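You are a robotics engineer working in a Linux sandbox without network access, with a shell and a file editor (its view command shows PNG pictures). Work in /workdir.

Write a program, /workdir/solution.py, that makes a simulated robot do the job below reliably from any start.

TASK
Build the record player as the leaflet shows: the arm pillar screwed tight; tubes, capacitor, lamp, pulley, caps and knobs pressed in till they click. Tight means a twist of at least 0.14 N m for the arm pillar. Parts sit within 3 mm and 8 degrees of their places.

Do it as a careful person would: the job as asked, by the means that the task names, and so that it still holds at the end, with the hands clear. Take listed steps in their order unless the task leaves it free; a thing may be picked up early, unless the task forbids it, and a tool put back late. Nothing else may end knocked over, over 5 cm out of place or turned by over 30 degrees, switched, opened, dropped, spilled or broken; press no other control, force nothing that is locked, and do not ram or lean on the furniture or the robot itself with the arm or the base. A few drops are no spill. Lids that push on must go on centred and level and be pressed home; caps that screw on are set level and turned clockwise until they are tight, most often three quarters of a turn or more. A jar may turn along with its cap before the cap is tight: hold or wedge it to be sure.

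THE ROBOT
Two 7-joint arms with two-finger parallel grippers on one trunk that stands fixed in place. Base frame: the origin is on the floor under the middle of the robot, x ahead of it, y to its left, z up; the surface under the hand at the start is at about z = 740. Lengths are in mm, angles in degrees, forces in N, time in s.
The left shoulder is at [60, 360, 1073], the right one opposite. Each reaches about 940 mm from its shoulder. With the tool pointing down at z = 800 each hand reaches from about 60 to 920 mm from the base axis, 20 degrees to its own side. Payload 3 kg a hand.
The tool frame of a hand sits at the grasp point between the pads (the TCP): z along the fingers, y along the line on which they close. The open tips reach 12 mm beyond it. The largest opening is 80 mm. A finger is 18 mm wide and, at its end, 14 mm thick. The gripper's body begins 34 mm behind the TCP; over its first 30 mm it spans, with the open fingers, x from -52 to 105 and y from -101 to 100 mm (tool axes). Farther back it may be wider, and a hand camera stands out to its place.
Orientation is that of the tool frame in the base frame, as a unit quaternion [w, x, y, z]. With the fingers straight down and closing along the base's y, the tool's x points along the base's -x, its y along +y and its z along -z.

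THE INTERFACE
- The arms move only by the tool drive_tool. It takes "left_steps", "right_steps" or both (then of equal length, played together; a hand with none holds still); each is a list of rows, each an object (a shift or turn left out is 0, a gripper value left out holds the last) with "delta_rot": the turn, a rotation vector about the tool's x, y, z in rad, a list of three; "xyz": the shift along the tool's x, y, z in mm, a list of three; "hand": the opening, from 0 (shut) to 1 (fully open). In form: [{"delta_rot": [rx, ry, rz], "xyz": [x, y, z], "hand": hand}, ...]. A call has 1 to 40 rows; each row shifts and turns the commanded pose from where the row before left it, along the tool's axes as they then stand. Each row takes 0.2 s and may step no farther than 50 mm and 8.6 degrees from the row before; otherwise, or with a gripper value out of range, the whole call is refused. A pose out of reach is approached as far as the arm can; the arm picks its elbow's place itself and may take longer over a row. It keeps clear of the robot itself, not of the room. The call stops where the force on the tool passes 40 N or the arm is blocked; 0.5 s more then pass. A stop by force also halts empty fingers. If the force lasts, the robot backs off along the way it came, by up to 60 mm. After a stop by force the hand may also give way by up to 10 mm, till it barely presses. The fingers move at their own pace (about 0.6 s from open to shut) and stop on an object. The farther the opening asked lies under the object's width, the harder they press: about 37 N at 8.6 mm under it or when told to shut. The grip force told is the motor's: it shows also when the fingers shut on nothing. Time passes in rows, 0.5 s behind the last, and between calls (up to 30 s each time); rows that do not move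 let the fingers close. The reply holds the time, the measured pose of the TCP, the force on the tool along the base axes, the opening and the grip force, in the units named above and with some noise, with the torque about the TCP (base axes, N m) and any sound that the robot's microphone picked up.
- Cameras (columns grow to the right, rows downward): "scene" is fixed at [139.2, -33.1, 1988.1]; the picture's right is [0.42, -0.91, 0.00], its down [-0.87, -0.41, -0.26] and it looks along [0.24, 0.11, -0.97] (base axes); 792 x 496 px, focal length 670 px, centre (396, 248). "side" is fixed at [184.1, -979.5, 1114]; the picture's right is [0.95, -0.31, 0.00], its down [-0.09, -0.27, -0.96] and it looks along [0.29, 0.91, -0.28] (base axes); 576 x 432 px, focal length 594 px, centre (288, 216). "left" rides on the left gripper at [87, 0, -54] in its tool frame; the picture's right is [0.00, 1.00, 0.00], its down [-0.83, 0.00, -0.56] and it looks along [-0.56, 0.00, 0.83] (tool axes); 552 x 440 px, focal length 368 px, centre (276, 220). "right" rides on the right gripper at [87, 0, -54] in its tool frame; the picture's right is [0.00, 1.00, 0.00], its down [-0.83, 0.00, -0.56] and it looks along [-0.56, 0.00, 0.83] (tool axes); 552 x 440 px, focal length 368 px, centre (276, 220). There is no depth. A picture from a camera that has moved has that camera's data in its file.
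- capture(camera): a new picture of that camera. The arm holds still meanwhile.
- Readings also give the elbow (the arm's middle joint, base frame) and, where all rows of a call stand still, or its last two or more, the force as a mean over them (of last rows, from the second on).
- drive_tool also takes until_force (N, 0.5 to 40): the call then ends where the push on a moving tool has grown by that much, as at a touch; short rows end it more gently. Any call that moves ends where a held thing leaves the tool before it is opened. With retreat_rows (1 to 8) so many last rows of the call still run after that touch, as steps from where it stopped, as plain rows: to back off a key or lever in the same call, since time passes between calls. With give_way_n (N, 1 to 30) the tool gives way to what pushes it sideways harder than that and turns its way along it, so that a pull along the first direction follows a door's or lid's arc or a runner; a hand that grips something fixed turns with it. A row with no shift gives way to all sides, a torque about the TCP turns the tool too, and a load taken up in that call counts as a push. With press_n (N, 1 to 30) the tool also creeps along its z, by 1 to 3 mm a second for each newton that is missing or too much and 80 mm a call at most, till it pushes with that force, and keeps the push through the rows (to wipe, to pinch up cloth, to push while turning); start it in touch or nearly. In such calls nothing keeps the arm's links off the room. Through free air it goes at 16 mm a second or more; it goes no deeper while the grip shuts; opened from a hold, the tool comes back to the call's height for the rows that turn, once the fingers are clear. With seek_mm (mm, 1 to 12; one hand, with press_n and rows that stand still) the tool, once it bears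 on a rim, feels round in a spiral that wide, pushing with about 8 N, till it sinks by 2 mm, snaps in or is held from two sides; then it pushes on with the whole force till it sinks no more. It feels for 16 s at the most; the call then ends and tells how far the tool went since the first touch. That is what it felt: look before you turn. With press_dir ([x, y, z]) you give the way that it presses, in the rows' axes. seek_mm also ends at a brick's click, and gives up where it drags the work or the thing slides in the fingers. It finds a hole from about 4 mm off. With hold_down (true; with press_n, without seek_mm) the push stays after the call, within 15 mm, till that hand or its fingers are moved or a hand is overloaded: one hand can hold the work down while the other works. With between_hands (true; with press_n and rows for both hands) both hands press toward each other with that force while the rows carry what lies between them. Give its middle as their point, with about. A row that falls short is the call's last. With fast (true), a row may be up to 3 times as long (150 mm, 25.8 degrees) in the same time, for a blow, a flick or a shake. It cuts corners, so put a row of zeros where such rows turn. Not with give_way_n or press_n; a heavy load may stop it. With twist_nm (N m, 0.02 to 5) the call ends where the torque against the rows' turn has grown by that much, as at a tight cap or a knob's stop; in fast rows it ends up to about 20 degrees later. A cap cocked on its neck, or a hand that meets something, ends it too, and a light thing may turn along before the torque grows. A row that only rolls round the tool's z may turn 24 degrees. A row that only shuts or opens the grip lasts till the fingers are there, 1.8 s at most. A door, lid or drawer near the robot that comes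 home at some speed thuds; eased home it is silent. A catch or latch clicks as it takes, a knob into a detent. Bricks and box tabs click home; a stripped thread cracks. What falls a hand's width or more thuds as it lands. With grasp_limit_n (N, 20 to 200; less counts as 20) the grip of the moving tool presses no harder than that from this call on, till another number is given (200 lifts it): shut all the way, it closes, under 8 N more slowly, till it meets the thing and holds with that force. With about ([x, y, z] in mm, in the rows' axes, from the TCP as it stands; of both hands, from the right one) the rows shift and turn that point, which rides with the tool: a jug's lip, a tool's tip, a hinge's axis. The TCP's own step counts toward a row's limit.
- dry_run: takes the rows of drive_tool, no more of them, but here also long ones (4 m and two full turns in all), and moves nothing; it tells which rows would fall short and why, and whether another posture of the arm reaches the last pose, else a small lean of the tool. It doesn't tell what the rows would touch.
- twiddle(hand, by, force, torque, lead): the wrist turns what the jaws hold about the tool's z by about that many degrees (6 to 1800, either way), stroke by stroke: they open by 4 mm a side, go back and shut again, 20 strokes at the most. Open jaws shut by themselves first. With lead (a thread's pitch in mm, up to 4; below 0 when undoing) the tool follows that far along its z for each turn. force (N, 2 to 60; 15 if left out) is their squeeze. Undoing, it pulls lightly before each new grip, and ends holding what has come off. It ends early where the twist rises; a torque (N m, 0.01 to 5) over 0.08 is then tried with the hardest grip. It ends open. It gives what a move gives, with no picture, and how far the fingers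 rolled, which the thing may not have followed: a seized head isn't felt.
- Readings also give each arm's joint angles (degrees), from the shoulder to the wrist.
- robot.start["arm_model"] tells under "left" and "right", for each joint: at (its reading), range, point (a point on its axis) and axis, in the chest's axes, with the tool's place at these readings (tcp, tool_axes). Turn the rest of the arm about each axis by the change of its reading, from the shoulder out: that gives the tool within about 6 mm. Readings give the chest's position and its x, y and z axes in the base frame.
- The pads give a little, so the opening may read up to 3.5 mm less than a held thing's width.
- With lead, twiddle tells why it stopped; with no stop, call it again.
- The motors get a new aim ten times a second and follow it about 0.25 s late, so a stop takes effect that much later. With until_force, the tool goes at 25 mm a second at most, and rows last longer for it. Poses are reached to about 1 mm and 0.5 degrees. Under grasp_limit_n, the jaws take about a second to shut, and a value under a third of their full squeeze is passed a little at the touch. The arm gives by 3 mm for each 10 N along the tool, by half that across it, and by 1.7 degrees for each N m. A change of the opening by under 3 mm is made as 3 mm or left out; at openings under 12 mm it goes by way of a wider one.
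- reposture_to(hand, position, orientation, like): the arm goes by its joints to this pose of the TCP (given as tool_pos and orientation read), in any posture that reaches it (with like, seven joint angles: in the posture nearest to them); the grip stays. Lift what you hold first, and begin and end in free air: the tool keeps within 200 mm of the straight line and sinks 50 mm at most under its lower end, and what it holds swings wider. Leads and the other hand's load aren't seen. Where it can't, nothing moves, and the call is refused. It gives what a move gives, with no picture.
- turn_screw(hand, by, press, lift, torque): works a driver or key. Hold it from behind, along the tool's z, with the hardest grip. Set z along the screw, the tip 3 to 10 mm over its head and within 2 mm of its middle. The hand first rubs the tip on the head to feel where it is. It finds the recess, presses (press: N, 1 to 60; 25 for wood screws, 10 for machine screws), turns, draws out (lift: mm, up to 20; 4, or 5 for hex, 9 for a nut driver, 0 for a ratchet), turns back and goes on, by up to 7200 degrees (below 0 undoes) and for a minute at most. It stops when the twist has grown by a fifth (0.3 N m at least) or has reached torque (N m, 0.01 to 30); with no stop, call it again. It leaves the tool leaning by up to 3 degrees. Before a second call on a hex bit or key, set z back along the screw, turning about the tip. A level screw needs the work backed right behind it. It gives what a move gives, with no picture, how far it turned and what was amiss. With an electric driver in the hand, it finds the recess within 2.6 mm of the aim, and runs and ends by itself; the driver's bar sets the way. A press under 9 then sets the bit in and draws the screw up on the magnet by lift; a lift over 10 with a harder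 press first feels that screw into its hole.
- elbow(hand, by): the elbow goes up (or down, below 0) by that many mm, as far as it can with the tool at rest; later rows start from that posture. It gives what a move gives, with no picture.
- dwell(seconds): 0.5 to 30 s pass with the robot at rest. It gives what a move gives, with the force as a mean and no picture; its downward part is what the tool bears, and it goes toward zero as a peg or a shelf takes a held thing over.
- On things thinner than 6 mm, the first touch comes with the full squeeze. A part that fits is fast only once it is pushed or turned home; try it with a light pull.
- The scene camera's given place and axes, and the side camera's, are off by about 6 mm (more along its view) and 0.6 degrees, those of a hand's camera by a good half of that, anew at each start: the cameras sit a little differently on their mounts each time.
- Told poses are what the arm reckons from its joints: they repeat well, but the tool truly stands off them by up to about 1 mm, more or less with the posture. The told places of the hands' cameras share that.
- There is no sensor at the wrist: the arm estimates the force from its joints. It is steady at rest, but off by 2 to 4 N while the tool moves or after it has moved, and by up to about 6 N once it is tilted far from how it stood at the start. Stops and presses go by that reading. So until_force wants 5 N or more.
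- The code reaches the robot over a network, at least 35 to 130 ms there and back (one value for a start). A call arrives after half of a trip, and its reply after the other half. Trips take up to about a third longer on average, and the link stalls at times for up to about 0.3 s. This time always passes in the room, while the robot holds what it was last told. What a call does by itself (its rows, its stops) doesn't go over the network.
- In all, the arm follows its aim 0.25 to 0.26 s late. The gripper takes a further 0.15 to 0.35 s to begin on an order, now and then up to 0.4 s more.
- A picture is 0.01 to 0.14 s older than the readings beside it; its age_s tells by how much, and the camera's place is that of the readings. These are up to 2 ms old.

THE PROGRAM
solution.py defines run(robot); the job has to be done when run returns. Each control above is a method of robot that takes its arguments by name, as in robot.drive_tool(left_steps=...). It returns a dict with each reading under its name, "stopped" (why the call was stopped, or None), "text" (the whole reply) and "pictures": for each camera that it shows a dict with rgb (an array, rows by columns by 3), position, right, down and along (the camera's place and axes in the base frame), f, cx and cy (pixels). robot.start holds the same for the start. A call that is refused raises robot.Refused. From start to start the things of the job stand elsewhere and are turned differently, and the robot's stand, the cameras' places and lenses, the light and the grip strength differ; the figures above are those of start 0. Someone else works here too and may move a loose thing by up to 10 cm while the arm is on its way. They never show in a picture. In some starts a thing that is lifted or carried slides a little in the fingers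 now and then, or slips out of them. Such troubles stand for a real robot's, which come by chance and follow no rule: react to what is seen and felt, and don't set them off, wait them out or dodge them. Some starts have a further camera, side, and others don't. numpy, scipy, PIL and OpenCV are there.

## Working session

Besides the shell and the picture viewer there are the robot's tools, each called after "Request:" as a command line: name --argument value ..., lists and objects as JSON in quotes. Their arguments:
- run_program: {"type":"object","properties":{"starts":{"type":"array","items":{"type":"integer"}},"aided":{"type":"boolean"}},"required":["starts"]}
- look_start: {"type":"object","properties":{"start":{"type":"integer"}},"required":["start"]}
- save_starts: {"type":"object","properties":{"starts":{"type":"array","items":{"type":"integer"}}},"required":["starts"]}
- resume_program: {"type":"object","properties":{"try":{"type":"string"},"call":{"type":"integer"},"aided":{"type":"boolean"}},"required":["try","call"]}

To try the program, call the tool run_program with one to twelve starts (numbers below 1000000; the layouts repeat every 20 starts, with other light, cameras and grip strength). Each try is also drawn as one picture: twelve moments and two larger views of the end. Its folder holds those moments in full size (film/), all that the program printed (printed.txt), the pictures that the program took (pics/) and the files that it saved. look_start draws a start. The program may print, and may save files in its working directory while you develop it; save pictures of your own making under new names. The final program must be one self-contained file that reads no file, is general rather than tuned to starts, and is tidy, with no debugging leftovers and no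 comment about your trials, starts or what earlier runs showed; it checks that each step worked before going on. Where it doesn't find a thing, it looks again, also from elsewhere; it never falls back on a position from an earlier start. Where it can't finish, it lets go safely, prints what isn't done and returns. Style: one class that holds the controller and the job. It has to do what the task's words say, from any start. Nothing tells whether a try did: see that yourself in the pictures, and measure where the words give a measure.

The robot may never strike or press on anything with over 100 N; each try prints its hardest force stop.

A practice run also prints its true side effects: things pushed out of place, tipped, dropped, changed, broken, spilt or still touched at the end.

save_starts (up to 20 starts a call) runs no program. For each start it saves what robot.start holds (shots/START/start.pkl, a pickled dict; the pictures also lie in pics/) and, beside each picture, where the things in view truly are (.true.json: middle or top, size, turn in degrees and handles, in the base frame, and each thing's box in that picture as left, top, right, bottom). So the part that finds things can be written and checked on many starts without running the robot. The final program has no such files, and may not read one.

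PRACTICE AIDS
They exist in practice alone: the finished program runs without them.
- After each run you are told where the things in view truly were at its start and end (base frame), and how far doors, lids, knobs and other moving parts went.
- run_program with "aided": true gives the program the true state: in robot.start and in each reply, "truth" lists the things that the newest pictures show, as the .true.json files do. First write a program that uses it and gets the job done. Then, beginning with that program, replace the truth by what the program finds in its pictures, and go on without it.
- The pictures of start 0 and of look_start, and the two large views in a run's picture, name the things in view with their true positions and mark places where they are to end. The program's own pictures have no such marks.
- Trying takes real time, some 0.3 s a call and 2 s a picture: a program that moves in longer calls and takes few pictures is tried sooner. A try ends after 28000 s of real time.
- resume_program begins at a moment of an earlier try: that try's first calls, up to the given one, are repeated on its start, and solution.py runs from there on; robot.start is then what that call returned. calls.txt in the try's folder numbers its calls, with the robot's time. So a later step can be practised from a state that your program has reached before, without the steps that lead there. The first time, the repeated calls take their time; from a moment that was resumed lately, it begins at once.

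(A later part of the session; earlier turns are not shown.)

```bash
cd /workdir; for f in src/20*.py src/30*.py; do echo "=== $f"; cat $f; done
```

```text
=== src/20_vision.py
    # ------------------------------------------------------------------ models in pictures

    @staticmethod
    def cast_solid(solid, eye, rays):
        """Where rays from the eye first meet a solid: distances (inf for a miss) and normals."""
        rays = np.where(np.abs(rays) < 1e-9, 1e-9, rays)
        if not solid.round:
            one, other = (solid.low - eye) / rays, (solid.high - eye) / rays
            entry = np.minimum(one, other)
            depth = entry.max(1)
            depth[(depth > np.maximum(one, other).min(1)) | (depth < 0)] = np.inf
            return depth, -np.sign(rays) * np.eye(3)[entry.argmax(1)]
        start, flat = eye[:2] - solid.at, rays[:, :2]
        taper = (solid.r1 - solid.r0) / (solid.z1 - solid.z0)
        height, radius = (solid.z1, solid.r1) if eye[2] > solid.z0 else (solid.z0, solid.r0)
        depth = (height - eye[2]) / rays[:, 2]
        off = np.hypot(*(start + depth[:, None] * flat).T)
        depth[(off > radius) | (off < solid.hole) | (depth < 0)] = np.inf
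        normal = np.outer(-np.sign(rays[:, 2]), UP)
        walls = [(solid.r0, taper, 1)] + ([(solid.hole, 0.0, -1)] if solid.hole else [])
        for radius, slope, side in walls:
            level = radius + slope * (eye[2] - solid.z0)
            a = (flat ** 2).sum(1) - (slope * rays[:, 2]) ** 2 + 1e-12
            b = flat @ start - level * slope * rays[:, 2]
            square = b * b - a * (start @ start - level * level)
            t = (-b - side * np.sqrt(np.maximum(square, 0))) / a
            z = eye[2] + t * rays[:, 2]
            hit = (square > 0) & (t > 0) & (t < depth) & (z >= solid.z0) & (z <= solid.z1)
            depth[hit] = t[hit]
            normal[hit, :2] = side * unit(start + t[hit, None] * flat[hit])
            normal[hit, 2] = -slope
        return depth, unit(normal)

    @staticmethod
    def may_hit(low, high, eye, rays):
        """Which rays pass through the ball round a box."""
        towards = (low + high) / 2 - eye
        return towards @ towards - np.maximum(rays @ towards, 0) ** 2 < (high - low) @ (high - low) / 4 + 1

    def cast(self, view, pixels, things):
        """What pixels should show: depth, log colour and the index of the thing (-1 for the table)."""
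        rays = self.rays(view, pixels)
        depth = (self.table - view.p[2]) / np.minimum(rays[:, 2], -1e-6)
        colour = np.tile(np.log(GREY), (len(rays), 1))
        index = np.full(len(rays), -1)
        for number, thing in enumerate(things):
            eye, local = (view.p - thing.p) @ thing.R, rays @ thing.R
            reached = np.flatnonzero(self.may_hit(*self.bounds(thing.shape), eye, local))
            for solid in thing.shape if len(reached) else ():
                near = reached[self.may_hit(solid.low, solid.high, eye, local[reached])]
                if len(near):
                    found, normal = self.cast_solid(solid, eye, local[near])
                    first = found < depth[near]
                    near = near[first]
                    shade = np.log(0.6 + 0.4 * np.maximum(normal[first] @ thing.R[2], -0.3))
                    depth[near], index[near] = found[first], number
                    colour[near] = solid.colour + shade[:, None]
        return depth, colour, index

    @staticmethod
    def bounds(shape):
        return np.min([solid.low for solid in shape], 0), np.max([solid.high for solid in shape], 0)

    def middle(self, part):
        return part.p + part.R @ np.mean(self.bounds(part.shape), 0)

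    @staticmethod
    def rays(view, pixels):
        return unit(np.c_[(pixels - view.centre) / view.f, np.ones(len(pixels))] @ view.R.T)

    @staticmethod
    def project(view, points):
        local = (points - view.p) @ view.R
        return view.centre + view.f * local[..., :2] / np.maximum(local[..., 2:], 1.0)

    @staticmethod
    def in_frame(view, pixels, border=0):
        size = np.array(view.log.shape[1::-1]) - 1
        return ((pixels >= border) & (pixels <= size - border)).all(-1)

    @staticmethod
    def sample(image, pixels):
        grid = np.asarray(pixels, np.float32)
        return cv2.remap(image, grid.reshape(len(grid), -1, 2), None, cv2.INTER_LINEAR,
                         borderMode=cv2.BORDER_REPLICATE).reshape(grid.shape[:-1] + image.shape[2:])

    @staticmethod
    def outline(shape, eye, step):
        """Points and tangents along a shape's edges and along its contours as seen from the eye."""
        points, tangents, lines = [], [], []
        for s in shape:
            if not s.round:
                for axis in range(3):
                    for corner in np.ndindex(2, 2):
                        start = np.where(np.insert(corner, axis, 0), s.high, s.low)
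                        lines.append((start, np.where(np.arange(3) == axis, s.high, start)))
                continue
            for z, r in ((s.z0, s.r0), (s.z1, s.r1), (s.z0, s.hole), (s.z1, s.hole)):
                if r:
                    angle = np.linspace(0, 2 * np.pi, max(8, int(2 * np.pi * r / step)), endpoint=False)
                    cos, sin = np.cos(angle), np.sin(angle)
                    points.append(np.c_[s.at[0] + r * cos, s.at[1] + r * sin, np.full(len(cos), z)])
                    tangents.append(np.c_[-sin, cos, 0 * cos])
            away = eye[:2] - s.at
            level = (s.r0 + (s.r1 - s.r0) * (eye[2] - s.z0) / (s.z1 - s.z0)) / (np.hypot(*away) + 1e-9)
            for side in (-1, 1) if abs(level) < 1 else ():
                angle = math.atan2(away[1], away[0]) + side * math.acos(level)
                out = np.array([math.cos(angle), math.sin(angle)])
                lines.append((np.r_[s.at + s.r0 * out, s.z0], np.r_[s.at + s.r1 * out, s.z1]))
        for start, end in lines:
            count = int(np.linalg.norm(end - start) / step + 0.5)
            if count:
                points.append(start + np.outer((np.arange(count) + 0.5) / count, end - start))
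                tangents.append(np.tile(unit(end - start), (count, 1)))
        return np.vstack(points), np.vstack(tangents)

    def edges(self, view, thing, others, spacing=3.0):
        """The thing's visible edges: points, pixels, normals and the colour step across each."""
        eye = (view.p - thing.p) @ thing.R
        low, high = self.bounds(thing.shape)
        step = spacing * np.linalg.norm(eye - (low + high) / 2) / view.f
        local, tangents = self.outline(thing.shape, eye, step)
        points = local @ thing.R.T + thing.p
        pixels = self.project(view, points)
        along = unit(self.project(view, points + 0.1 * tangents @ thing.R.T) - pixels)
        normals = np.c_[-along[:, 1], along[:, 0]]
        keep = np.flatnonzero(self.in_frame(view, pixels, 3))
        probes = pixels[keep] + np.array([0, 0.7, -0.7])[:, None, None] * normals[keep]
        depth, colour, index = self.cast(view, probes.reshape(-1, 2), [thing] + others)
        colour, index = colour.reshape(3, -1, 3), index.reshape(3, -1)
        contrast = colour[1] - colour[2]
        plain = np.linalg.norm(contrast, axis=1) > 0.4
        faint = ~plain & (index[1] != index[2])
        contrast[faint] = 1.0
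        seen = depth[:len(keep)] > np.linalg.norm(points[keep] - view.p, axis=1) - 1.0
        seen &= (plain | faint) & (index[1:] == 0).any(0)
        keep = keep[seen]
        return Record(index=keep, points=points[keep], pixels=pixels[keep], normals=normals[keep],
                      contrast=unit(contrast[seen]), faint=faint[seen])

    @staticmethod
    def response(gradient, edges):
        """How strongly colour gradients (edge, trial, colour) agree with the edges' expected steps."""
        strength = np.einsum("ntc,nc->nt", gradient, edges.contrast)
        return np.where(edges.faint[:, None], 0.7 * np.abs(strength), strength)

    def match(self, view, edges, reach):
        """For each model edge, the offset of the picture's edge along its normal, and its strength."""
        offsets = np.arange(-reach - 0.5, reach + 0.6, 0.5)
        line = edges.pixels[:, None] + offsets[:, None] * edges.normals[:, None]
        half = 0.6 * edges.normals[:, None]
        ahead, behind = self.sample(view.rgb, line + half), self.sample(view.rgb, line - half)
        mean = self.sample(view.smooth, edges.pixels)[:, None]
        strength = self.response((ahead - behind) / mean, edges)
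        middle = strength[:, 1:-1]
        peak = (middle >= strength[:, :-2]) & (middle > strength[:, 2:])
        merit = peak * np.sqrt(np.clip(middle, 0, 0.6)) * np.exp(-0.5 * (offsets[1:-1] / reach) ** 2)
        best, rows = merit.argmax(1) + 1, np.arange(len(line))
        before, top, after = (strength[rows, best + k] for k in (-1, 0, 1))
        shift = 0.25 * (before - after) / np.minimum(before - 2 * top + after, -1e-6)
        top = np.minimum(top, np.where(edges.faint, 0.13, 1.0)) * (merit.max(1) > 0)
        return offsets[best] + np.clip(shift, -0.25, 0.25), top

    def mismatch(self, view, thing, others, reach):
        """The offsets and strengths of a thing's edges, and how they change as it shifts and turns."""
        edges = self.edges(view, thing, others)
        if not len(edges.pixels):
            return np.zeros(0), np.zeros(0), np.zeros((0, 3)), np.zeros((0, 3))
        local = (edges.points - view.p) @ view.R
        slant = (edges.normals * local[:, :2]).sum(1) / local[:, 2]
        push = np.c_[edges.normals, -slant] * view.f / local[:, 2:] @ view.R.T
        return *self.match(view, edges, reach), push, edges.points

    @staticmethod
    def solve(rows, offset, strength, reach, sofar):
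        """The step that best removes the offsets, heedless of stray ones, and the share of edges that then fit."""
        trust, step = np.clip((strength - 0.05) / 0.25, 0, 1), np.zeros(len(sofar))
        for width in reach * np.array([1, 0.6, 0.4, 0.3, 0.3]):
            weight = trust / (1 + ((offset - rows @ step) / width) ** 2) ** 2
            step = np.linalg.solve(rows.T @ (rows * weight[:, None]) + np.eye(len(step)), rows.T @ (weight * offset) - sofar)
        fits = np.clip(strength / 0.15, 0, 1) * (np.abs(offset - rows @ step) < 1.2)
        return step, float(fits.sum() / max(len(fits), 1))

    def fit(self, views, thing, others, freedom, reaches=(6, 3, 2, 1.5), axes=np.eye(3), pivot=None):
        """Moves the thing till its edges lie on those of the pictures; gives the share that do.

        freedom: how far it may be expected to shift (mm) and turn (degrees) along each of the axes.
        """
        basis = np.kron(np.eye(2), axes) * np.r_[freedom[:3], np.radians(freedom[3:])]
        pivot = thing.p if pivot is None else pivot
        total, share = np.zeros(6), 0.0
        for reach in reaches:
            found = [self.mismatch(view, thing, others + [view.fingers], reach) for view in views]
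            offset, strength, push, points = map(np.concatenate, zip(*found))
            step, share = self.solve(np.c_[push, np.cross(points - pivot, push)] @ basis, offset, strength, reach, total)
            total += step
            shift, rotation = (basis @ step)[:3], spin((basis @ step)[3:])
            thing.p, thing.R, pivot = pivot + shift + rotation @ (thing.p - pivot), rotation @ thing.R, pivot + shift
        return share

=== src/30_find.py
    # ------------------------------------------------------------------ finding things

    def mosaic(self, views, height, hidden):
        """A map of how far a level plane looks lighter and warmer than the table, 4 mm to the cell."""
        grid = np.stack(np.meshgrid(np.arange(150, 1200, 4.0), np.arange(-800, 800, 4.0), [height], indexing="ij"), -1)[:, :, 0]
        total, count = np.zeros(grid.shape[:2]), np.zeros(grid.shape[:2])
        for view in views:
            bare = self.expect(view, hidden)[1] < 0
            light, warm = view.log.mean(2), view.log[..., 0] - view.log[..., 2]
            greyest = bare & (warm < np.percentile(warm[bare], 35)) & (light > np.percentile(light[bare], 15))
            pale = np.clip((light - np.median(light[greyest]) - 0.1) / 0.25, 0, 1)
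            pale *= np.clip((warm - np.median(warm[greyest]) - 0.01) / 0.05, 0, 1)
            pixels = self.project(view, grid)
            shown = self.in_frame(view, pixels) & (self.sample(bare.astype(np.float32), pixels) > 0.99)
            total += shown * self.sample(pale.astype(np.float32), pixels)
            count += shown
        return grid, ((total - count / 2) / np.maximum(count, 1)).astype(np.float32)

    def find_patches(self, views, middle, span, light, dark, yaws, hidden):
        """The turns and places round a middle at which one rectangle looks light and the rest of a larger one dark."""
        grid, pale = self.mosaic(views, middle[2], hidden)
        cells = np.stack(np.meshgrid(*[np.arange(-260, 261, 4.0)] * 2, [0.0], indexing="ij"), -1)[:, :, 0]
        scores = []
        for yaw in yaws:
            local = (cells @ turn("z", yaw))[..., :2]
            inner, outer = (((local >= low) & (local <= high)).all(-1) for low, high in (light, dark))
            kernel = inner / inner.sum() - (outer & ~inner) / (outer & ~inner).sum()
            scores.append(cv2.filter2D(pale, -1, kernel.astype(np.float32), borderType=cv2.BORDER_CONSTANT))
        best, turns = np.max(scores, 0), np.argmax(scores, 0)
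        peaks = np.argwhere((best == ndimage.maximum_filter(best, 9)) & (np.abs(grid - middle)[..., :2] < span).all(-1))
        peaks = sorted(map(tuple, peaks), key=lambda cell: -best[cell])[:5]
        return [(yaws[turns[cell]], grid[cell]) for cell in peaks]

    def find_deck(self, views):
        half = np.array(DECK_HALF)
        for yaw, place in self.find_patches(views, [600, 0, self.table + DECK_HEIGHT], (350, 500), (-half, half),
                                            (-half - 20, half + 20), range(-90, 90, 3), []):
            ways = [Record(name="chassis", shape=DECK, p=place, R=turn("z", yaw + more)) for more in (0, 180)]
            shown = [view for view in views if self.in_frame(view, self.project(view, place), -50)]
            shares = [np.mean([self.fit([view], copy(deck), [], (6, 6, 3, 0.3, 0.3, 2), (14, 10, 6, 3, 2)) for view in shown] or [0])
                      for deck in ways]
            if max(shares) > 0.5:
                deck = ways[int(np.argmax(shares))]
                self.fit(shown, deck, [], (6, 6, 2, 0, 0, 2), (10, 6, 4))
                return deck
        return None

    def find_leaflet(self, views):
        """The leaflet that leans behind the chassis."""
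        half, found = LEAFLET_HALF, [(0.3, None)]
        for yaw, place in self.find_patches(views, self.deck.p + [260, 0, -DECK_HEIGHT], (130, 250), ((0, -half), (30, half)),
                                            ((-25, -half - 30), (30, half + 30)), range(-30, 31, 2), [self.deck]):
            for aside in (0, -25, 25):
                R = turn("z", yaw)
                board = Record(name="leaflet", shape=LEAFLET, p=place + aside * R[:, 1], R=R @ turn("y", LEAFLET_LEAN))
                found.append((self.fit(views, board, [self.deck], (6, 15, 0.5, 0, 1, 2), (14, 10, 6, 3, 2), R), board))
        return max(found, key=lambda item: item[0])[1]

    def expect(self, view, things):
        """The picture that the known things and the fingers should give: log colours and indices."""
        height, width = view.log.shape[:2]
        pixels = np.stack(np.meshgrid(np.arange(1.5, width, 4), np.arange(1.5, height, 4)), -1)
        _, colour, index = self.cast(view, pixels.reshape(-1, 2), things + [view.fingers])
        colour, index = colour.reshape(*pixels.shape[:2], 3), index.reshape(pixels.shape[:2])
        return [cv2.resize(image.astype(np.float32), (width, height), interpolation=cv2.INTER_NEAREST) for image in (colour, index)]

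    def balance(self, view, things):
        """Takes the light's strength and tint out of a picture, and marks what the known things don't explain."""
        expected, index = self.expect(view, things)
        flat = cv2.erode((np.abs(cv2.Laplacian(expected[..., 0], -1)) < 1e-3).astype(np.uint8), np.ones((7, 7))) > 0
        bare = flat & ((index < 0) | np.isclose(expected[..., 0], math.log(BEIGE[0]), atol=0.01))
        gain = cv2.GaussianBlur(view.log, (0, 0), 0.8) - expected
        local = np.median(gain[bare], 0) if bare.any() else np.zeros(3)
        for slack, size in ((0.3, 60), (0.15, 30), (0.1, 20)):
            weight = (bare * self.likeness(gain - local, np.zeros(3), 0.08, slack)).astype(np.float32)[::4, ::4, None] + 1e-4
            small = np.concatenate([(gain - local)[::4, ::4] * (weight - 1e-4), weight], 2).astype(np.float32)
            small = cv2.GaussianBlur(small, (0, 0), size / 4)
            local = local + cv2.resize(small[..., :3] / (small[..., 3:] + 0.01), view.log.shape[1::-1])
        view.plain = (gain - local + expected).astype(np.float32)
        light = view.log.mean(2)
        glints = cv2.GaussianBlur(np.clip(light - cv2.medianBlur(light, 5) - 0.08, 0, 0.2), (0, 0), 3) / 0.012
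        view.odd = (bare * np.clip(1 - self.likeness(gain - local, np.zeros(3), 0.1, 0.22) + glints, 0, 1)).astype(np.float32)

    @staticmethod
    def likeness(seen, colour, hue_slack=None, light_slack=0.4):
        """How alike log colours are, from 0 to 1."""
        gap = seen - colour
        light = gap.mean(-1)
        if hue_slack is None:
            hue_slack = 0.09 + 0.25 * np.linalg.norm(colour - colour.mean(-1, keepdims=True), axis=-1)
        return np.exp(-0.5 * (((gap - light[..., None]) ** 2).sum(-1) / hue_slack ** 2 + (light / light_slack) ** 2))

    def seeds(self, view, key, count=4):
        """Pixels at which a part's key patch may lie."""
        colour, _, radius = key
        size = radius * view.f / (view.p[2] - self.table) * max(-view.R[2, 2], 0.7)
        like = (view.odd * self.likeness(view.plain, np.log(colour))).astype(np.float32)
        blob = cv2.GaussianBlur(like, (0, 0), 0.6 * size) - 0.8 * cv2.GaussianBlur(like, (0, 0), 1.5 * size)
        rows, columns = np.nonzero((blob == ndimage.maximum_filter(blob, int(2 * size) | 1)) & (blob > 0.07))
        order = np.argsort(-blob[rows, columns])[:count]
        return np.c_[columns, rows][order].astype(float)

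    def guesses(self, view, name, key, pixel, pose, others):
        """The likeliest places of a part in a resting pose (its axes and height) whose key patch lies near a pixel."""
        model, (lying, height) = KINDS[name], pose
        low, high = self.bounds(model.shape)
        step = min(12.0, 400 / np.linalg.norm(np.maximum(high - key[1], key[1] - low)))
        span = 360 if model.symmetry == 1 or abs(lying[2, 2]) < 0.9 else 180 if model.symmetry else 1
        scale = view.f / (view.p[2] - self.table)
        grain, reach = max(1.5, 0.8 * scale), (key[2] + 3) * scale
        shifts = np.stack(np.meshgrid(*[np.arange(-reach, reach + 0.1, grain)] * 2), -1).reshape(-1, 2)
        shifts = shifts[np.hypot(*shifts.T) < reach]
        others, found = others + [view.fingers], []
        for yaw in np.arange(0, span, step):
            R = turn("z", yaw) @ lying
            patch = R @ key[1]

            def place(at):
                ray = self.rays(view, at[None])[0]
                return view.p + ray * (height + patch[2] - view.p[2]) / min(ray[2], -0.1) - patch

            part = Record(name=name, shape=model.shape, R=R, p=place(pixel))
            edges = self.edges(view, part, others, 4 * max(1.0, scale))
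            if len(edges.pixels) > 8:
                spots = edges.pixels[:, None] + shifts
                gradient = sum(self.sample(view.slopes[k], spots) * edges.normals[:, None, k:k + 1] for k in (0, 1))
                score = np.clip(self.response(gradient, edges) / 0.3, -0.3, np.where(edges.faint, 0.5, 1)[:, None]).sum(0)
                best = np.argsort(-score)[:40]
                beside = (edges.pixels + np.array([2.5, -2.5])[:, None, None] * edges.normals).reshape(-1, 2)
                colours = self.cast(view, beside, [part] + others)[1]
                alike = self.likeness(self.sample(view.plain, beside[:, None] + shifts[best]), colours[:, None], None, 0.5).mean(0)
                score = score[best] / (len(spots) + 10) * alike
                part.p = place(pixel + shifts[best[score.argmax()]])
                found.append((score.max(), part))
        scores = np.array([score for score, _ in found])
        peaks = np.flatnonzero((scores >= np.roll(scores, 1)) & (scores >= np.roll(scores, -1)) & (scores > 0.15))
        return [found[k][1] for k in peaks[np.argsort(-scores[peaks])][:2]]

    def colour_fit(self, view, part, others):
        """How much of the part is in view, how well its colours agree, and how bare it is round it."""
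        low, high = self.bounds(part.shape)
        corners = np.array([np.where(corner, high, low) for corner in np.ndindex(2, 2, 2)])
        pixels = self.project(view, corners @ part.R.T + part.p)
        low, high = pixels.min(0), pixels.max(0)
        grid = np.stack(np.meshgrid(*np.linspace(1.1 * low - 0.1 * high, 1.1 * high - 0.1 * low, 32).T), -1).reshape(-1, 2)
        whole = self.cast(view, grid, [part])[2] == 0
        _, colour, index = self.cast(view, grid, [part] + others + [view.fingers])
        seen, framed = self.sample(view.plain, grid), self.in_frame(view, grid)
        inside = (index == 0) & framed
        ring = np.diff([ndimage.binary_dilation(whole.reshape(32, 32), iterations=k) for k in (1, 3)], axis=0).ravel()
        ring &= framed & (index != len(others) + 1)
        if not inside.any() or not ring.any():
            return 0.0, 0.0, 0.0
        return (inside.sum() / whole.sum(), self.likeness(seen[inside], colour[inside], None, 0.5).mean(),
                self.likeness(seen[ring], colour[ring] - 0.1, 0.12, 0.35).mean())

    def showing(self, views, part, others, least):
        """The views in which at least this share of a part should be seen."""
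        size = np.ptp(self.bounds(part.shape))
        views = [view for view in views if self.in_frame(view, self.project(view, part.p), -4 * size)]
        return [view for view in views if self.colour_fit(view, part, others)[0] > least]

    def judge(self, views, part, others, reaches=(4, 3, 2), freedom=(4, 4, 0, 0, 0, 8), least=0.5):
        """Fits a part to the pictures that show it; notes the share of its edges that fit, and how sure it is."""
        views, part.share, part.sure = self.showing(views, part, others, least), 0.0, 0.0
        if views:
            part.share = self.fit(views, part, others, freedom, reaches)
            _, colours, bare = np.mean([self.colour_fit(view, part, others) for view in views], 0)
            part.terms = part.share, colours, bare, len(views)  #D
            part.sure = part.share * math.sqrt(colours * bare)
        return part

    def polish(self, views, part, others, least=0.5):
        """Tries poses near that of a resting part, and the part turned end for end; gives the surest."""
        middle, aside = KINDS[part.name].keys[0][1], unit(np.cross(UP, part.R[:, 2] + 0.1 * part.R[:, 1]))
        nudges = [(0, 0, 0), (0, 3, 0), (0, -3, 0), (0, 0, 3), (0, 0, -3)]
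        if abs(part.R[2, 2]) < 0.9:
            nudges += [(5, 2, 0), (-5, 2, 0), (5, -2, 0), (-5, -2, 0), (180, 0, 0), (180, 0, 4), (180, 0, -4)]
        tries = []
        for yaw, sideways, lengthways in nudges:
            new = copy(part)
            new.R = turn("z", yaw) @ part.R
            new.p = part.p + ((part.R - new.R) @ middle) * [1, 1, 0] + sideways * aside + lengthways * np.cross(aside, UP)
            tries.append(self.judge(views, new, others, (4, 3, 2, 2), least=least))
        return max(tries, key=lambda new: new.sure)

    @cache
    def resting_poses(self, name):
        """The ways in which a part can rest on a level top, the usual one first: its axes and its origin's height."""
        model = KINDS[name]
        points, (tilt, height) = self.skin(model.shape, 2.0), model.lies or (0, 0.0)
        poses = [(turn("y", tilt), height)]
        for heading in range(0, 360 // model.symmetry if model.symmetry else 1, 90):
            ways = turn("y", np.arange(181.0)[:, None]) @ turn("z", heading)
            heights = -(ways[:, 2] @ points.T).min(1)
            middles = heights + ways[:, 2] @ points.mean(0)
            for k in np.flatnonzero((middles == ndimage.minimum_filter(middles, 31, mode="mirror")) & (middles < 40)):
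                if all(ways[k, 2] @ R[2] < 0.95 for R, _ in poses):
                    poses.append((ways[k], heights[k]))
        return poses

    def levels(self, view, pixel, others):
        """The heights of the tops on which something that shows at this pixel may lie."""
        ray = self.rays(view, pixel[None])[0]
        for top in [self.table] + [thing.p[2] + thing.shape[0].high[2] for thing in others if thing.name in ("chassis", "platter")]:
            point = view.p + ray * (top + 10 - view.p[2]) / min(ray[2], -0.1)
            above, below = self.distance(np.array([point, point - 10 * UP]), others)
            if above > 0 and (top == self.table or below < 1) and self.within_reach(point):
                yield top

    def candidates(self, views, name, poses, others):
        """The places at which the pictures may show a part of this kind in one of the poses, the surest first."""
        found = []
        for view in views:
            for key, pixel in [(key, pixel) for key in KINDS[name].keys for pixel in self.seeds(view, key)]:
                for pose in [(R, top + height) for top in self.levels(view, pixel, others) for R, height in poses]:
                    for part in self.guesses(view, name, key, pixel, pose, others):
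                        if not any(self.alike(part, old) for old in found):
                            found.append(self.judge(views, part, others))
        best = []
        for part in sorted(found, key=lambda part: -part.sure):
            rivals = [other for other in best if other.R[2] @ part.R[2] > 0.95]
            if len(best) < 3 + len(poses) and part.sure > SURE / 2 and not self.overlap(part, rivals):
                best.append(self.polish(views, part, others))
        for part in best:
            part.sure *= 1.0 if part.R[2] @ poses[0][0][2] > 0.95 else 0.92
        return sorted(best, key=lambda part: -part.sure)

    @staticmethod
    def alike(one, other):
        """Whether two poses of a part come to nearly the same."""
        symmetry, cosines = KINDS[one.name].symmetry, (one.R * other.R).sum(0)
        around = abs(cosines[0]) if symmetry == 2 else cosines[0] if symmetry else 1.0
        return np.linalg.norm(one.p - other.p) < 2.5 and min(around, cosines[2]) > 0.99

    def within_reach(self, point):
        return point[0] > 180 and self.distance(point[None], self.surroundings)[0] > 0

    def overlap(self, part, others):
        """Whether the part would share its room with one of the others."""
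        core = np.array([np.mean(self.bounds([solid]), 0) for solid in part.shape]) @ part.R.T + part.p
        return bool(others) and self.distance(core, others).min() < 0.5

    def missing(self):
        """The names of the parts that aren't accounted for."""
        known = self.things() + [arm.load for arm in self.arms if arm.load]
        return Counter(step.name for step in STEPS) - Counter(thing.name for thing in known)

    def forget(self, part):
        self.loose = [other for other in self.loose if other is not part]

    def take_stock(self, views, fallen=True):
        """Forgets the loose parts that the pictures don't bear out, and looks in them for all that are missing."""
        for view in views:
            self.balance(view, self.things())
        for part in self.loose:
            others = self.things(but=part)
            if self.showing(views, part, others, 0.8):
                seen = self.judge(views, copy(part), others)
                if seen.sure < SURE and seen.share < 0.75:
                    self.log('refuted', part.name, part.p, seen.sure, seen.share)  #D
                    self.forget(part)
        known, found = self.things(), []
        for view in views if self.missing() else ():
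            self.balance(view, known)
        for name in self.missing():
            found += self.candidates(views, name, self.resting_poses(name)[:None if fallen else 1], known)
        for part in sorted(found, key=lambda part: -part.sure):
            if part.name in self.missing() and part.sure > DOUBTFUL and not self.overlap(part, self.things()):
                self.loose.append(part)
                self.log('found', part.name, part.p, part.R[2], part.sure)  #D
        self.log('stock', len(views), 'missing', list(self.missing()))  #D
```

```bash
cd /workdir; for f in src/40*.py src/45*.py; do echo "=== $f"; cat $f; done
```

```text
=== src/40_arms.py

    # ------------------------------------------------------------------ the arms' geometry

    def read_arm(self, side, sign):
        model, chest = self.robot.start["arm_model"][side], np.array(self.robot.start["chest position"])
        axes = unit(np.array(model["axis"]))
        tool = Rotation.from_matrix(np.array(model["tool_axes"]).T).as_matrix()
        return Record(side=side, sign=sign, zero=np.radians(model["at"]), limits=np.radians(model["range"]),
                      points=chest + model["point"], axes=axes, tcp=chest + model["tcp"], tool=tool, load=None)

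    @staticmethod
    def forward(arm, q):
        """For rows of joint angles: the tool's places and axes, and the joints' points and axes."""
        R, shift = np.tile(np.eye(3), (len(q), 1, 1)), np.zeros((len(q), 3))
        points, axes = [], []
        for point, axis, angle in zip(arm.points, arm.axes, (q - arm.zero).T):
            points.append(R @ point + shift)
            axes.append(R @ axis)
            R = R @ spin(np.outer(angle, axis))
            shift = points[-1] - R @ point
        return R @ arm.tcp + shift, R @ arm.tool, np.stack(points, 1), np.stack(axes, 1)

    def inverse(self, arm, p, R, q, rounds=30):
        """Joint angles that give the tool's poses, found from q on with its swivel kept, and whether they do."""
        swivel = q[:, 2].copy()
        for left in range(rounds, -1, -1):
            tool_p, tool_R, points, axes = self.forward(arm, q)
            error = np.c_[(p - tool_p) / 300, rotvec(R @ tool_R.swapaxes(1, 2))]
            if left:
                J = np.concatenate([np.cross(axes, tool_p[:, None] - points) / 300, axes], 2).swapaxes(1, 2)
                wish = np.zeros_like(q)
                wish[:, 2] = 0.4 * (swivel - q[:, 2]) * (left > 4)
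                rest = error[..., None] - J @ wish[..., None]
                step = wish + (J.swapaxes(1, 2) @ np.linalg.solve(J @ J.swapaxes(1, 2) + 1e-3 * np.eye(6), rest))[..., 0]
                q = np.clip(q + step / np.maximum(1, np.abs(step).max(1, keepdims=True) / 0.4), *arm.limits.T)
        return q, np.linalg.norm(error, axis=1) < 0.003

    def postures(self, arm, p, R):
        """The easiest posture for each of the tool's poses, and what it costs (inf where there is none)."""
        swivels = (0.0, -0.6, 0.6)
        p, R = np.tile(p, (len(swivels), 1)), np.tile(R, (len(swivels), 1, 1))
        q = np.tile(NEAT_POSTURE, (len(p), 1))
        wrist = p - 200 * R[:, :, 2] - arm.points[0]
        q[:, 0] = np.arctan2(wrist[:, 1], wrist[:, 0]) * arm.axes[0, 2]
        _, tool, _, axes = self.forward(arm, q)
        rest = tool.swapaxes(1, 2) @ R
        roll = np.arctan2(rest[:, 1, 0] - rest[:, 0, 1], rest[:, 0, 0] + rest[:, 1, 1])
        middle = arm.limits[6].mean()
        q[:, 6] = (roll * (axes[0, 6] @ tool[0, :, 2]) - middle + np.pi) % (2 * np.pi) - np.pi + middle
        q[:, 2] = np.repeat(swivels, len(p) // len(swivels))
        q, reached = self.inverse(arm, p, R, q)
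        cost = np.where(reached, self.strain(arm, q), np.inf).reshape(len(swivels), -1)
        best, poses = cost.argmin(0), np.arange(cost.shape[1])
        return q.reshape(len(swivels), -1, 7)[best, poses], cost[best, poses]

    @staticmethod
    def strain(arm, q):
        """The cost of postures: joints near their limits, a straight wrist or elbow, a twisted arm."""
        spare = np.degrees(np.minimum(q - arm.limits[:, 0], arm.limits[:, 1] - q))
        spare[:, 3] = np.minimum(spare[:, 3], np.degrees(q[:, 3]) - 24)
        spare[:, 5] = np.minimum(spare[:, 5], np.degrees(q[:, 5]) - 10)
        cost = 2 * np.exp(-spare / 8).sum(1) + 0.5 * q[:, 2] ** 2 + 0.15 * q[:, 4] ** 2 + 0.02 * (q[:, 6] - arm.limits[6].mean()) ** 2
        return np.where(spare.min(1) > 4, cost, np.inf)

    # ------------------------------------------------------------------ keeping clear

    def distance(self, points, things, most=60.0):
        """The distance of points from the nearest of the things (below 0 inside), up to a limit."""
        flat = points.reshape(-1, 3)
        nearest = np.full(len(flat), most)
        span_low, span_high = flat.min(0) - most, flat.max(0) + most
        for thing in things:
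            low, high = self.bounds(thing.shape)
            middle, half = thing.p + thing.R @ (low + high) / 2, np.abs(thing.R) @ (high - low) / 2
            if (middle + half < span_low).any() or (middle - half > span_high).any():
                continue
            near = np.flatnonzero((np.abs(flat - middle) < half + most).all(1))
            x, y, z = ((flat[near] - thing.p) @ thing.R).T
            best = nearest[near]
            for s in thing.shape:
                gaps = [np.maximum(s.low[2] - z, z - s.high[2])]
                if s.round:
                    gaps.append(np.hypot(x - s.at[0], y - s.at[1]) - max(s.r0, s.r1))
                else:
                    gaps += [np.maximum(s.low[0] - x, x - s.high[0]), np.maximum(s.low[1] - y, y - s.high[1])]
                outside = np.sqrt(sum(np.maximum(gap, 0) ** 2 for gap in gaps))
                best = np.minimum(best, np.where(outside > 0, outside, np.max(gaps, 0)))
            nearest[near] = best
        return nearest.reshape(points.shape[:-1])

    @staticmethod
    def skin(shape, step):
        """Points all over the surface of a shape."""
        points = []
        for s in shape:
            lines = [np.linspace(low, high, math.ceil((high - low) / step) + 1) for low, high in zip(s.low, s.high)]
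            grid = np.stack(np.meshgrid(*lines), -1).reshape(-1, 3)
            grid = grid[((grid == s.low) | (grid == s.high)).any(1)]
            if s.round:
                out = grid[:, :2] - s.at
                grid[:, :2] = s.at + unit(out) * np.abs(out).max(1, keepdims=True)
            points.append(grid)
        return np.vstack(points)

    def arm_balls(self, arm, q):
        """The middles (posture, ball, xyz) and the radii of balls that enclose the arm, the hand's last."""
        p, R, points, axes = self.forward(arm, q)
        backward = {4: points[:, 3] - points[:, 4], 6: -R[:, :, 2]}
        for joint, way in backward.items():
            axes[:, joint] *= np.sign((axes[:, joint] * way).sum(1, keepdims=True))
        middles = [points[:, joint] + along * axes[:, axis] for joint, axis, along, _ in ARM_BALLS]
        return np.stack(middles + [p - 60 * R[:, :, 2]], 1), np.array([ball[3] for ball in ARM_BALLS] + [125.0])

    def arm_gaps(self, arm, q, things, other_q=None):
        """How far the arm's links stay from everything, the other arm included, in each posture."""
        other = self.other(arm)
        middles, radii = self.arm_balls(arm, q)
        links = np.minimum(self.distance(middles[:, :-1], things + self.surroundings, 160.0), middles[:, :-1, 2] - self.table)
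        links[:, :3] = np.minimum(links[:, :3], self.distance(middles[:, :3], self.columns, 160.0))
        others, other_radii = self.arm_balls(other, (other.rest if other_q is None else other_q)[None])
        apart = np.linalg.norm(middles[:, :, None] - others[0], axis=3) - other_radii - 30
        return np.minimum((links - radii[:-1]).min(1), (apart.min(2) - radii).min(1))

    def gaps(self, points, p, R, things, most=25.0):
        """How far points of the tool stay from the table and from the things, in each of its poses."""
        placed = p[:, None] + points @ R.swapaxes(1, 2)
        return placed[..., 2].min(1) - self.table, self.distance(placed, things + self.surroundings + self.columns, most).min(1)

    def other(self, arm):
        return next(other for other in self.arms if other is not arm)

    def path_gaps(self, arm, q, other_q):
        """How far the whole arm, with its hand and load, stays from everything in each posture."""
        points = [self.skin(HAND + mirrored(arm.width, FINGERTIP + STEM), 16.0)]
        if arm.load:
            points.append(self.skin(arm.load.shape, 10.0) @ arm.load.R.T + arm.load.p)
        p, R = self.forward(arm, q)[:2]
        things = self.things()
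        return np.min([*self.gaps(np.vstack(points), p, R, things, 60.0), self.arm_gaps(arm, q, things, other_q)], 0)

    # ------------------------------------------------------------------ moving

    def absorb(self, reply):
        for arm in self.arms:
            w, x, y, z = reply[f"{arm.side}_orientation"]
            arm.p, arm.R = np.array(reply[f"{arm.side}_tool_pos"], float), Rotation.from_quat([x, y, z, w]).as_matrix()
            arm.q, arm.width = np.radians(reply[f"{arm.side}_joint angles"]), reply[f"{arm.side}_grip_width"]
            arm.force = np.array(reply[f"{arm.side}_contact_force"])
        self.heard += "".join(line for line in reply.get("text", "").splitlines() if line.startswith("heard"))
        return reply

    def command(self, control, **arguments):
        """Calls one of the robot's controls, and makes sure that the hands still hold what they held."""
        try:
            reply = self.absorb(getattr(self.robot, control)(**arguments))
        except self.robot.Refused as refusal:
            raise Trouble(f"{control} was refused: {refusal}") from refusal
        self.watch(control, arguments, reply)  #D
        for arm in self.arms:
            if arm.load and arm.width < 0.55 * arm.load.width:
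                name, arm.load = arm.load.name, None
                raise Trouble(f"the {name} slipped out of the fingers")
        return reply

    def drive(self, arm, rows, **stops):
        return self.command("drive_tool", **{f"{arm.side}_steps": rows}, **stops)

    def pause(self, arm, rows=1):
        return self.drive(arm, [{"xyz": [0, 0, 0]}] * rows)

    def glide(self, arm, p, R=None, step=30.0, **stops):
        """Moves the tool along a straight line; gives the reply."""
        rotation = np.zeros(3) if R is None else rotvec(arm.R.T @ R)
        count = max(1, math.ceil(np.linalg.norm(p - arm.p) / step), math.ceil(np.degrees(np.linalg.norm(rotation)) / 6))
        rows = [{"xyz": ((p - arm.p) / count @ arm.R @ spin(rotation * row / count)).tolist(),
                 "delta_rot": (rotation / count).tolist()} for row in range(count)]
        for first in range(0, count, 40):
            reply = self.drive(arm, rows[first:first + 40], **stops)
            if reply["stopped"]:
                break
        return reply

    def move(self, arm, p, R=None, **stops):
        """Moves the tool straight through free air."""
        if self.glide(arm, p, R, **stops)["stopped"]:
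            raise Trouble("the hand met something on its way")

    def lower(self, arm, p, R, force=8.0):
        """Goes down slowly, the last of the way gently; tells how far short of the place something stopped it."""
        for height, step in ((5.0, CAUTIOUS), (0.0, GENTLE)):
            if arm.p[2] > p[2] + height and self.glide(arm, p + height * UP, R, step, until_force=force)["stopped"]:
                return arm.p[2] - p[2]
        return 0.0

    def approach(self, arm, p, R):
        """Goes slowly to a place where nothing should be."""
        if self.glide(arm, p, R, CAUTIOUS, until_force=10)["stopped"]:
            raise Trouble("the hand met something on its way down")

    def rise(self, arm, height):
        """Goes straight up, slowly at first."""
        start = arm.p
        for way, step in ((min(height, 24), 4), (height, 15)):
            if self.glide(arm, start + way * UP, step=step)["stopped"] and arm.p[2] < start[2] + way / 2:
                raise Trouble("the hand is held back on its way up")

    def aim(self, arm, p, R):
        """Brings the tool to a pose as exactly as it goes."""
        for _ in range(4):
            if np.linalg.norm(p - arm.p) < 0.25 and np.degrees(np.linalg.norm(rotvec(arm.R.T @ R))) < 0.25:
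                break
            self.move(arm, p, R, step=CAUTIOUS)
            self.pause(arm, 2)

    def set_opening(self, arm, opening, **limits):
        self.drive(arm, [{"hand": float(np.clip(opening / 80, 0, 1))}], **limits)

    def raised(self, arm, q, height):
        """The posture in which the tool stands higher up, drawn in as far as it has to be."""
        p, R = self.forward(arm, q[None])[:2]
        inward = unit((arm.points[0] - p[0]) * [1, 1, 0])
        targets = np.r_[p[0, :2], max(p[0, 2], height)] + np.outer([0, 40, 90], inward)
        found, reached = self.inverse(arm, targets, np.tile(R, (3, 1, 1)), np.tile(q, (3, 1)))
        return found[reached][0] if reached.any() else q

    def travel(self, arm, goal):
        """Brings the arm into a posture by the first route that keeps well clear of everything."""
        other = self.other(arm)
        if goal is not arm.rest and np.abs(other.q - other.rest).max() > 0.1:
            self.travel(other, other.rest)
        best, most = None, -np.inf
        for route in self.routes(arm, arm.q, goal):
            path = np.vstack([np.linspace(a, b, 2 + int(np.abs(b - a).max() / 0.05)) for a, b in zip(route, route[1:])])
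            gaps, p = self.path_gaps(arm, path, other.q), self.forward(arm, path)[0]
            near_ends = np.min([gaps[end] - 3 + 0.1 * np.linalg.norm(p - p[end], axis=1) for end in (0, -1)], 0)
            margin = (gaps - np.minimum(near_ends, 45.0)).min()
            if margin > most and (gaps > np.minimum(near_ends, 12.0)).all():
                best, most = route, margin
            if most > 0:
                break
        if best is None:
            raise Trouble("there is no clear way for the arm")
        for a, b in zip(best, best[1:]):
            for q in np.linspace(a, b, 2 + int(np.abs(b - a).max() / 1.2))[1:]:
                self.reposture(arm, q)

    def routes(self, arm, start, goal):
        """Lists of postures to go through, the lowest and most direct first."""
        yield [start, goal]
        for height in self.table + np.array([180.0, 250.0, 340.0]):
            up, over = self.raised(arm, start, height), self.raised(arm, goal, height)
            yield from ([start, up, goal], [start, over, goal], [start, up, over, goal])
        for roll in (up[6], over[6]):
            yield [start, up, np.r_[arm.rest[:6], roll], over, goal]
        for share, detour in zip(np.tile([0.2, 0.5, 0.8], 15), np.random.default_rng(0).normal(0, 0.35, (45, 7))):
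            via = start + share * (goal - start) + detour
            if np.isfinite(self.strain(arm, via[None])[0]):
                yield [start, via, goal]

    def reposture(self, arm, q):
        if np.abs(q - arm.q).max() > 0.01:
            p, R = self.forward(arm, q[None])[:2]
            x, y, z, w = Rotation.from_matrix(R[0]).as_quat().tolist()
            reply = self.command("reposture_to", hand=arm.side, position=p[0].tolist(), orientation=[w, x, y, z],
                                 like=np.degrees(q).tolist())
            if reply["stopped"]:
                raise Trouble(f"the arm was stopped on its way: {reply['stopped']}")

    def park(self):
        for arm in sorted(self.arms, key=lambda arm: -arm.sign * arm.p[1]):
            self.travel(arm, arm.rest)
=== src/45_look.py

    # ------------------------------------------------------------------ looking

    def read_camera(self, arm):
        """Where the hand's camera is said to sit in the tool's frame."""
        picture = self.robot.start["pictures"][arm.side]
        axes = Rotation.from_matrix(np.array([picture["right"], picture["down"], picture["along"]]).T).as_matrix()
        return Record(p=(picture["position"] - arm.p) @ arm.R, R=arm.R.T @ axes)

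    def look(self, arm):
        """Takes a picture with the arm's camera, once the arm has come to rest."""
        self.pause(arm, 2)
        reply = self.robot.capture(camera=arm.side)
        self.keep(arm, reply)  #D
        return self.view_of(arm, reply["pictures"][arm.side])

    def view_of(self, arm, picture):
        rgb = picture["rgb"].astype(np.float32)
        view = Record(arm=arm, rgb=rgb, log=np.log(rgb + 8), smooth=cv2.GaussianBlur(rgb, (0, 0), 1.5) + 8,
                      f=picture["f"], centre=np.array([picture["cx"], picture["cy"]]) - 0.5,
                      fingers=Record(shape=mirrored(arm.width, FINGER_SEEN), p=arm.p, R=arm.R))
        view.slopes = [cv2.Sobel(cv2.GaussianBlur(rgb, (0, 0), 0.8), -1, *order, scale=0.25) / view.smooth
                       for order in ((1, 0), (0, 1))]
        self.mount(view)
        return view

    @staticmethod
    def mount(view):
        """Puts a view's camera on the hand, as well as its place there is known."""
        tool, camera = view.fingers, view.arm.camera
        view.p, view.R = tool.p + tool.R @ camera.p, tool.R @ camera.R

    def look_from(self, arm, q):
        self.travel(arm, q)
        return self.look(arm)

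    def survey(self, shift=0):
        """Pictures of the whole table from high above; with a shift, from other places."""
        views = []
        for arm in self.arms:
            for x, y, tilt, yaw in ((420, 470, 32, 0), (570, 470, 12, 0), (540, 150, 12, -15), (420, 150, 32, -15)):
                R = turn("z", (yaw + shift / 3) * arm.sign) @ turn("y", tilt) @ TOOL_DOWN
                p = np.array([x, (y - shift) * arm.sign, self.table + 410]) - R @ arm.camera.p
                views.append(self.look_from(arm, self.postures(arm, p[None], R[None])[0][0]))
        return views

    def look_at(self, target, distance, yaw=None, slant=0.0, arms=None):
        """Pictures of a point (one, or none if it can't be had) from the nearest clear pose to the wished one.

        yaw is the heading of the camera's view, slant how far it looks ahead instead of straight down.
        """
        grid = np.stack(np.meshgrid(np.arange(-180, 180, 20.0), [-10, 0, 12, 24, 34, 46], [1, 1.3]), -1).reshape(-1, 3)
        R = turn("z", grid[:, :1]) @ turn("y", 34 - grid[:, 1:2]) @ TOOL_DOWN
        wish = np.abs(grid[:, 1] - slant) / 20 + 3 * (grid[:, 2] - 1)
        if yaw is not None:
            wish += np.abs((grid[:, 0] - yaw + 180) % 360 - 180) / 25
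        found = []
        for arm in arms or self.arms:
            eyes = target - distance * grid[:, 2:] * (R @ arm.camera.R[:, 2])
            q, cost = self.postures(arm, eyes - R @ arm.camera.p, R)
            cost += wish + np.linalg.norm(eyes - arm.p, axis=1) / 500
            found += [(cost[k], arm, q[k], eyes[k]) for k in np.flatnonzero(np.isfinite(cost))]
        for _, arm, q, eye in sorted(found, key=lambda item: item[0]):
            sight = np.linspace(eye, target, 40)[:-5]
            if self.distance(sight, self.things()).min() > 5 and self.path_gaps(arm, q[None], self.other(arm).rest)[0] > 30:
                return [self.look_from(arm, q)]
        return []

    def look_twice(self, target, distance, slant):
        """Pictures of a point from two sides."""
        views = self.look_at(target, distance, None, slant)
        for first in list(views):
            yaw = math.degrees(math.atan2(first.R[1, 2], first.R[0, 2]))
            views += self.look_at(target, distance, yaw - math.copysign(90, yaw), slant, [first.arm])
        return views

    def scan(self, yaw=0.0, slant=0.0):
        """Pictures of the chassis and of the table all round it, near enough to tell the parts apart."""
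        spots = [(170, 490), (0, 490), (-170, 490), (-170, 260), (0, 260), (170, 260), (170, 80), (-190, 80)]
        spots = [(x, y, -DECK_HEIGHT) for x, y in spots] + [(0, 80, DECK_HEIGHT)] * bool(self.loose or self.built)
        return [view for arm in self.arms for spot in np.multiply(spots, [1, arm.sign, 1])
                for view in self.look_at(self.deck.p + self.deck.R @ spot, 280, yaw * arm.sign, slant, [arm])]

    def calibrate(self):
        """Finds how both cameras truly sit, and with that the chassis, from views of it all round."""
        places = []
        for arm in self.arms:
            target = self.deck.p + self.deck.R @ [20, 20 * arm.sign, 0]
            sides = ((0, 0, 270), (80, 34, 250), (-80, 34, 250), (-130 * arm.sign, 0, 230), (0, 34, 220))
            views = [view for yaw, slant, distance in sides for view in self.look_at(target, distance, yaw, slant, [arm])]
            places += self.adjust_camera(arm, views)
        self.deck.p = np.mean([deck.p for deck in places], 0)
        self.deck.R = Rotation.from_matrix([deck.R for deck in places]).mean().as_matrix()
        self.deck.R = turn("z", np.degrees(rotvec(self.deck.R)[2]))
        self.table = self.deck.p[2] - DECK_HEIGHT

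    def adjust_camera(self, arm, views):
        """Sets the camera so that the chassis is level and alike in all views and the pads are in their place."""
        sights = []
        for view in views:
            deck = copy(self.deck)
            self.fit([view], deck, [], (4, 4, 4, 1, 1, 1), (16, 12, 8, 6))
            if self.fit([view], deck, [], (4, 4, 4, 1, 1, 1), (4, 3, 2, 1.5)) > 0.6:
                sights.append((view, (deck.p - view.p) @ view.R, view.R.T @ deck.R))
        if len(sights) < 3:
            raise Trouble("the chassis doesn't show well enough to set the camera by")
        told = arm.camera

        def misfit(x, pads):
            arm.camera = camera = Record(p=told.p + x[:3], R=told.R @ spin(np.radians(x[3:6])))
            errors = [x[:3] / 3, x[3:6] / 0.5]
            if pads:
                errors += [(camera.p + camera.R @ pads.p) / 0.15, [np.degrees(rotvec(camera.R @ pads.R)[2]) / 0.07]]
            for view, p, R in sights:
                self.mount(view)
                errors += [(view.p + view.R @ p - self.deck.p - x[6:9]) / 0.5,
                           (np.degrees(rotvec(view.R @ R @ self.deck.R.T)) - x[9] * UP) / 0.1]
            return np.concatenate(errors)

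        pads = None
        for _ in range(2):
            misfit(least_squares(misfit, np.zeros(10), loss="soft_l1", args=[pads]).x, pads)
            pads = pads or self.find_pads([view for view, _, _ in sights])
        return [Record(p=view.p + view.R @ p, R=view.R @ R) for view, p, R in sights]

    def find_pads(self, views):
        """The tool's pose in the camera's frame, by the outer edges of the pads, which all the views share."""
        view, tool = copy(views[0]), views[0].fingers
        view.rgb = np.mean([view.rgb for view in views], 0)
        view.smooth = np.mean([view.smooth for view in views], 0)
        low, high = self.bounds(tool.shape[:2])
        pads = Record(shape=[box(*zip(low, high), BLACK)], p=tool.p, R=tool.R)
        gap = box(*zip(low + [-1, 8, -1], high + [1, -8, 1]), GREY)
        for reach in (14, 12, 9, 6, 4, 3, 2, 1.5):
            view.fingers = Record(shape=[gap] + tool.shape[4:], p=pads.p, R=pads.R)
            self.fit([view], pads, [], (1, 1, 1, 0, 0, 0.3), (reach,), tool.R)
        return Record(p=(pads.p - view.p) @ view.R, R=view.R.T @ pads.R)
```

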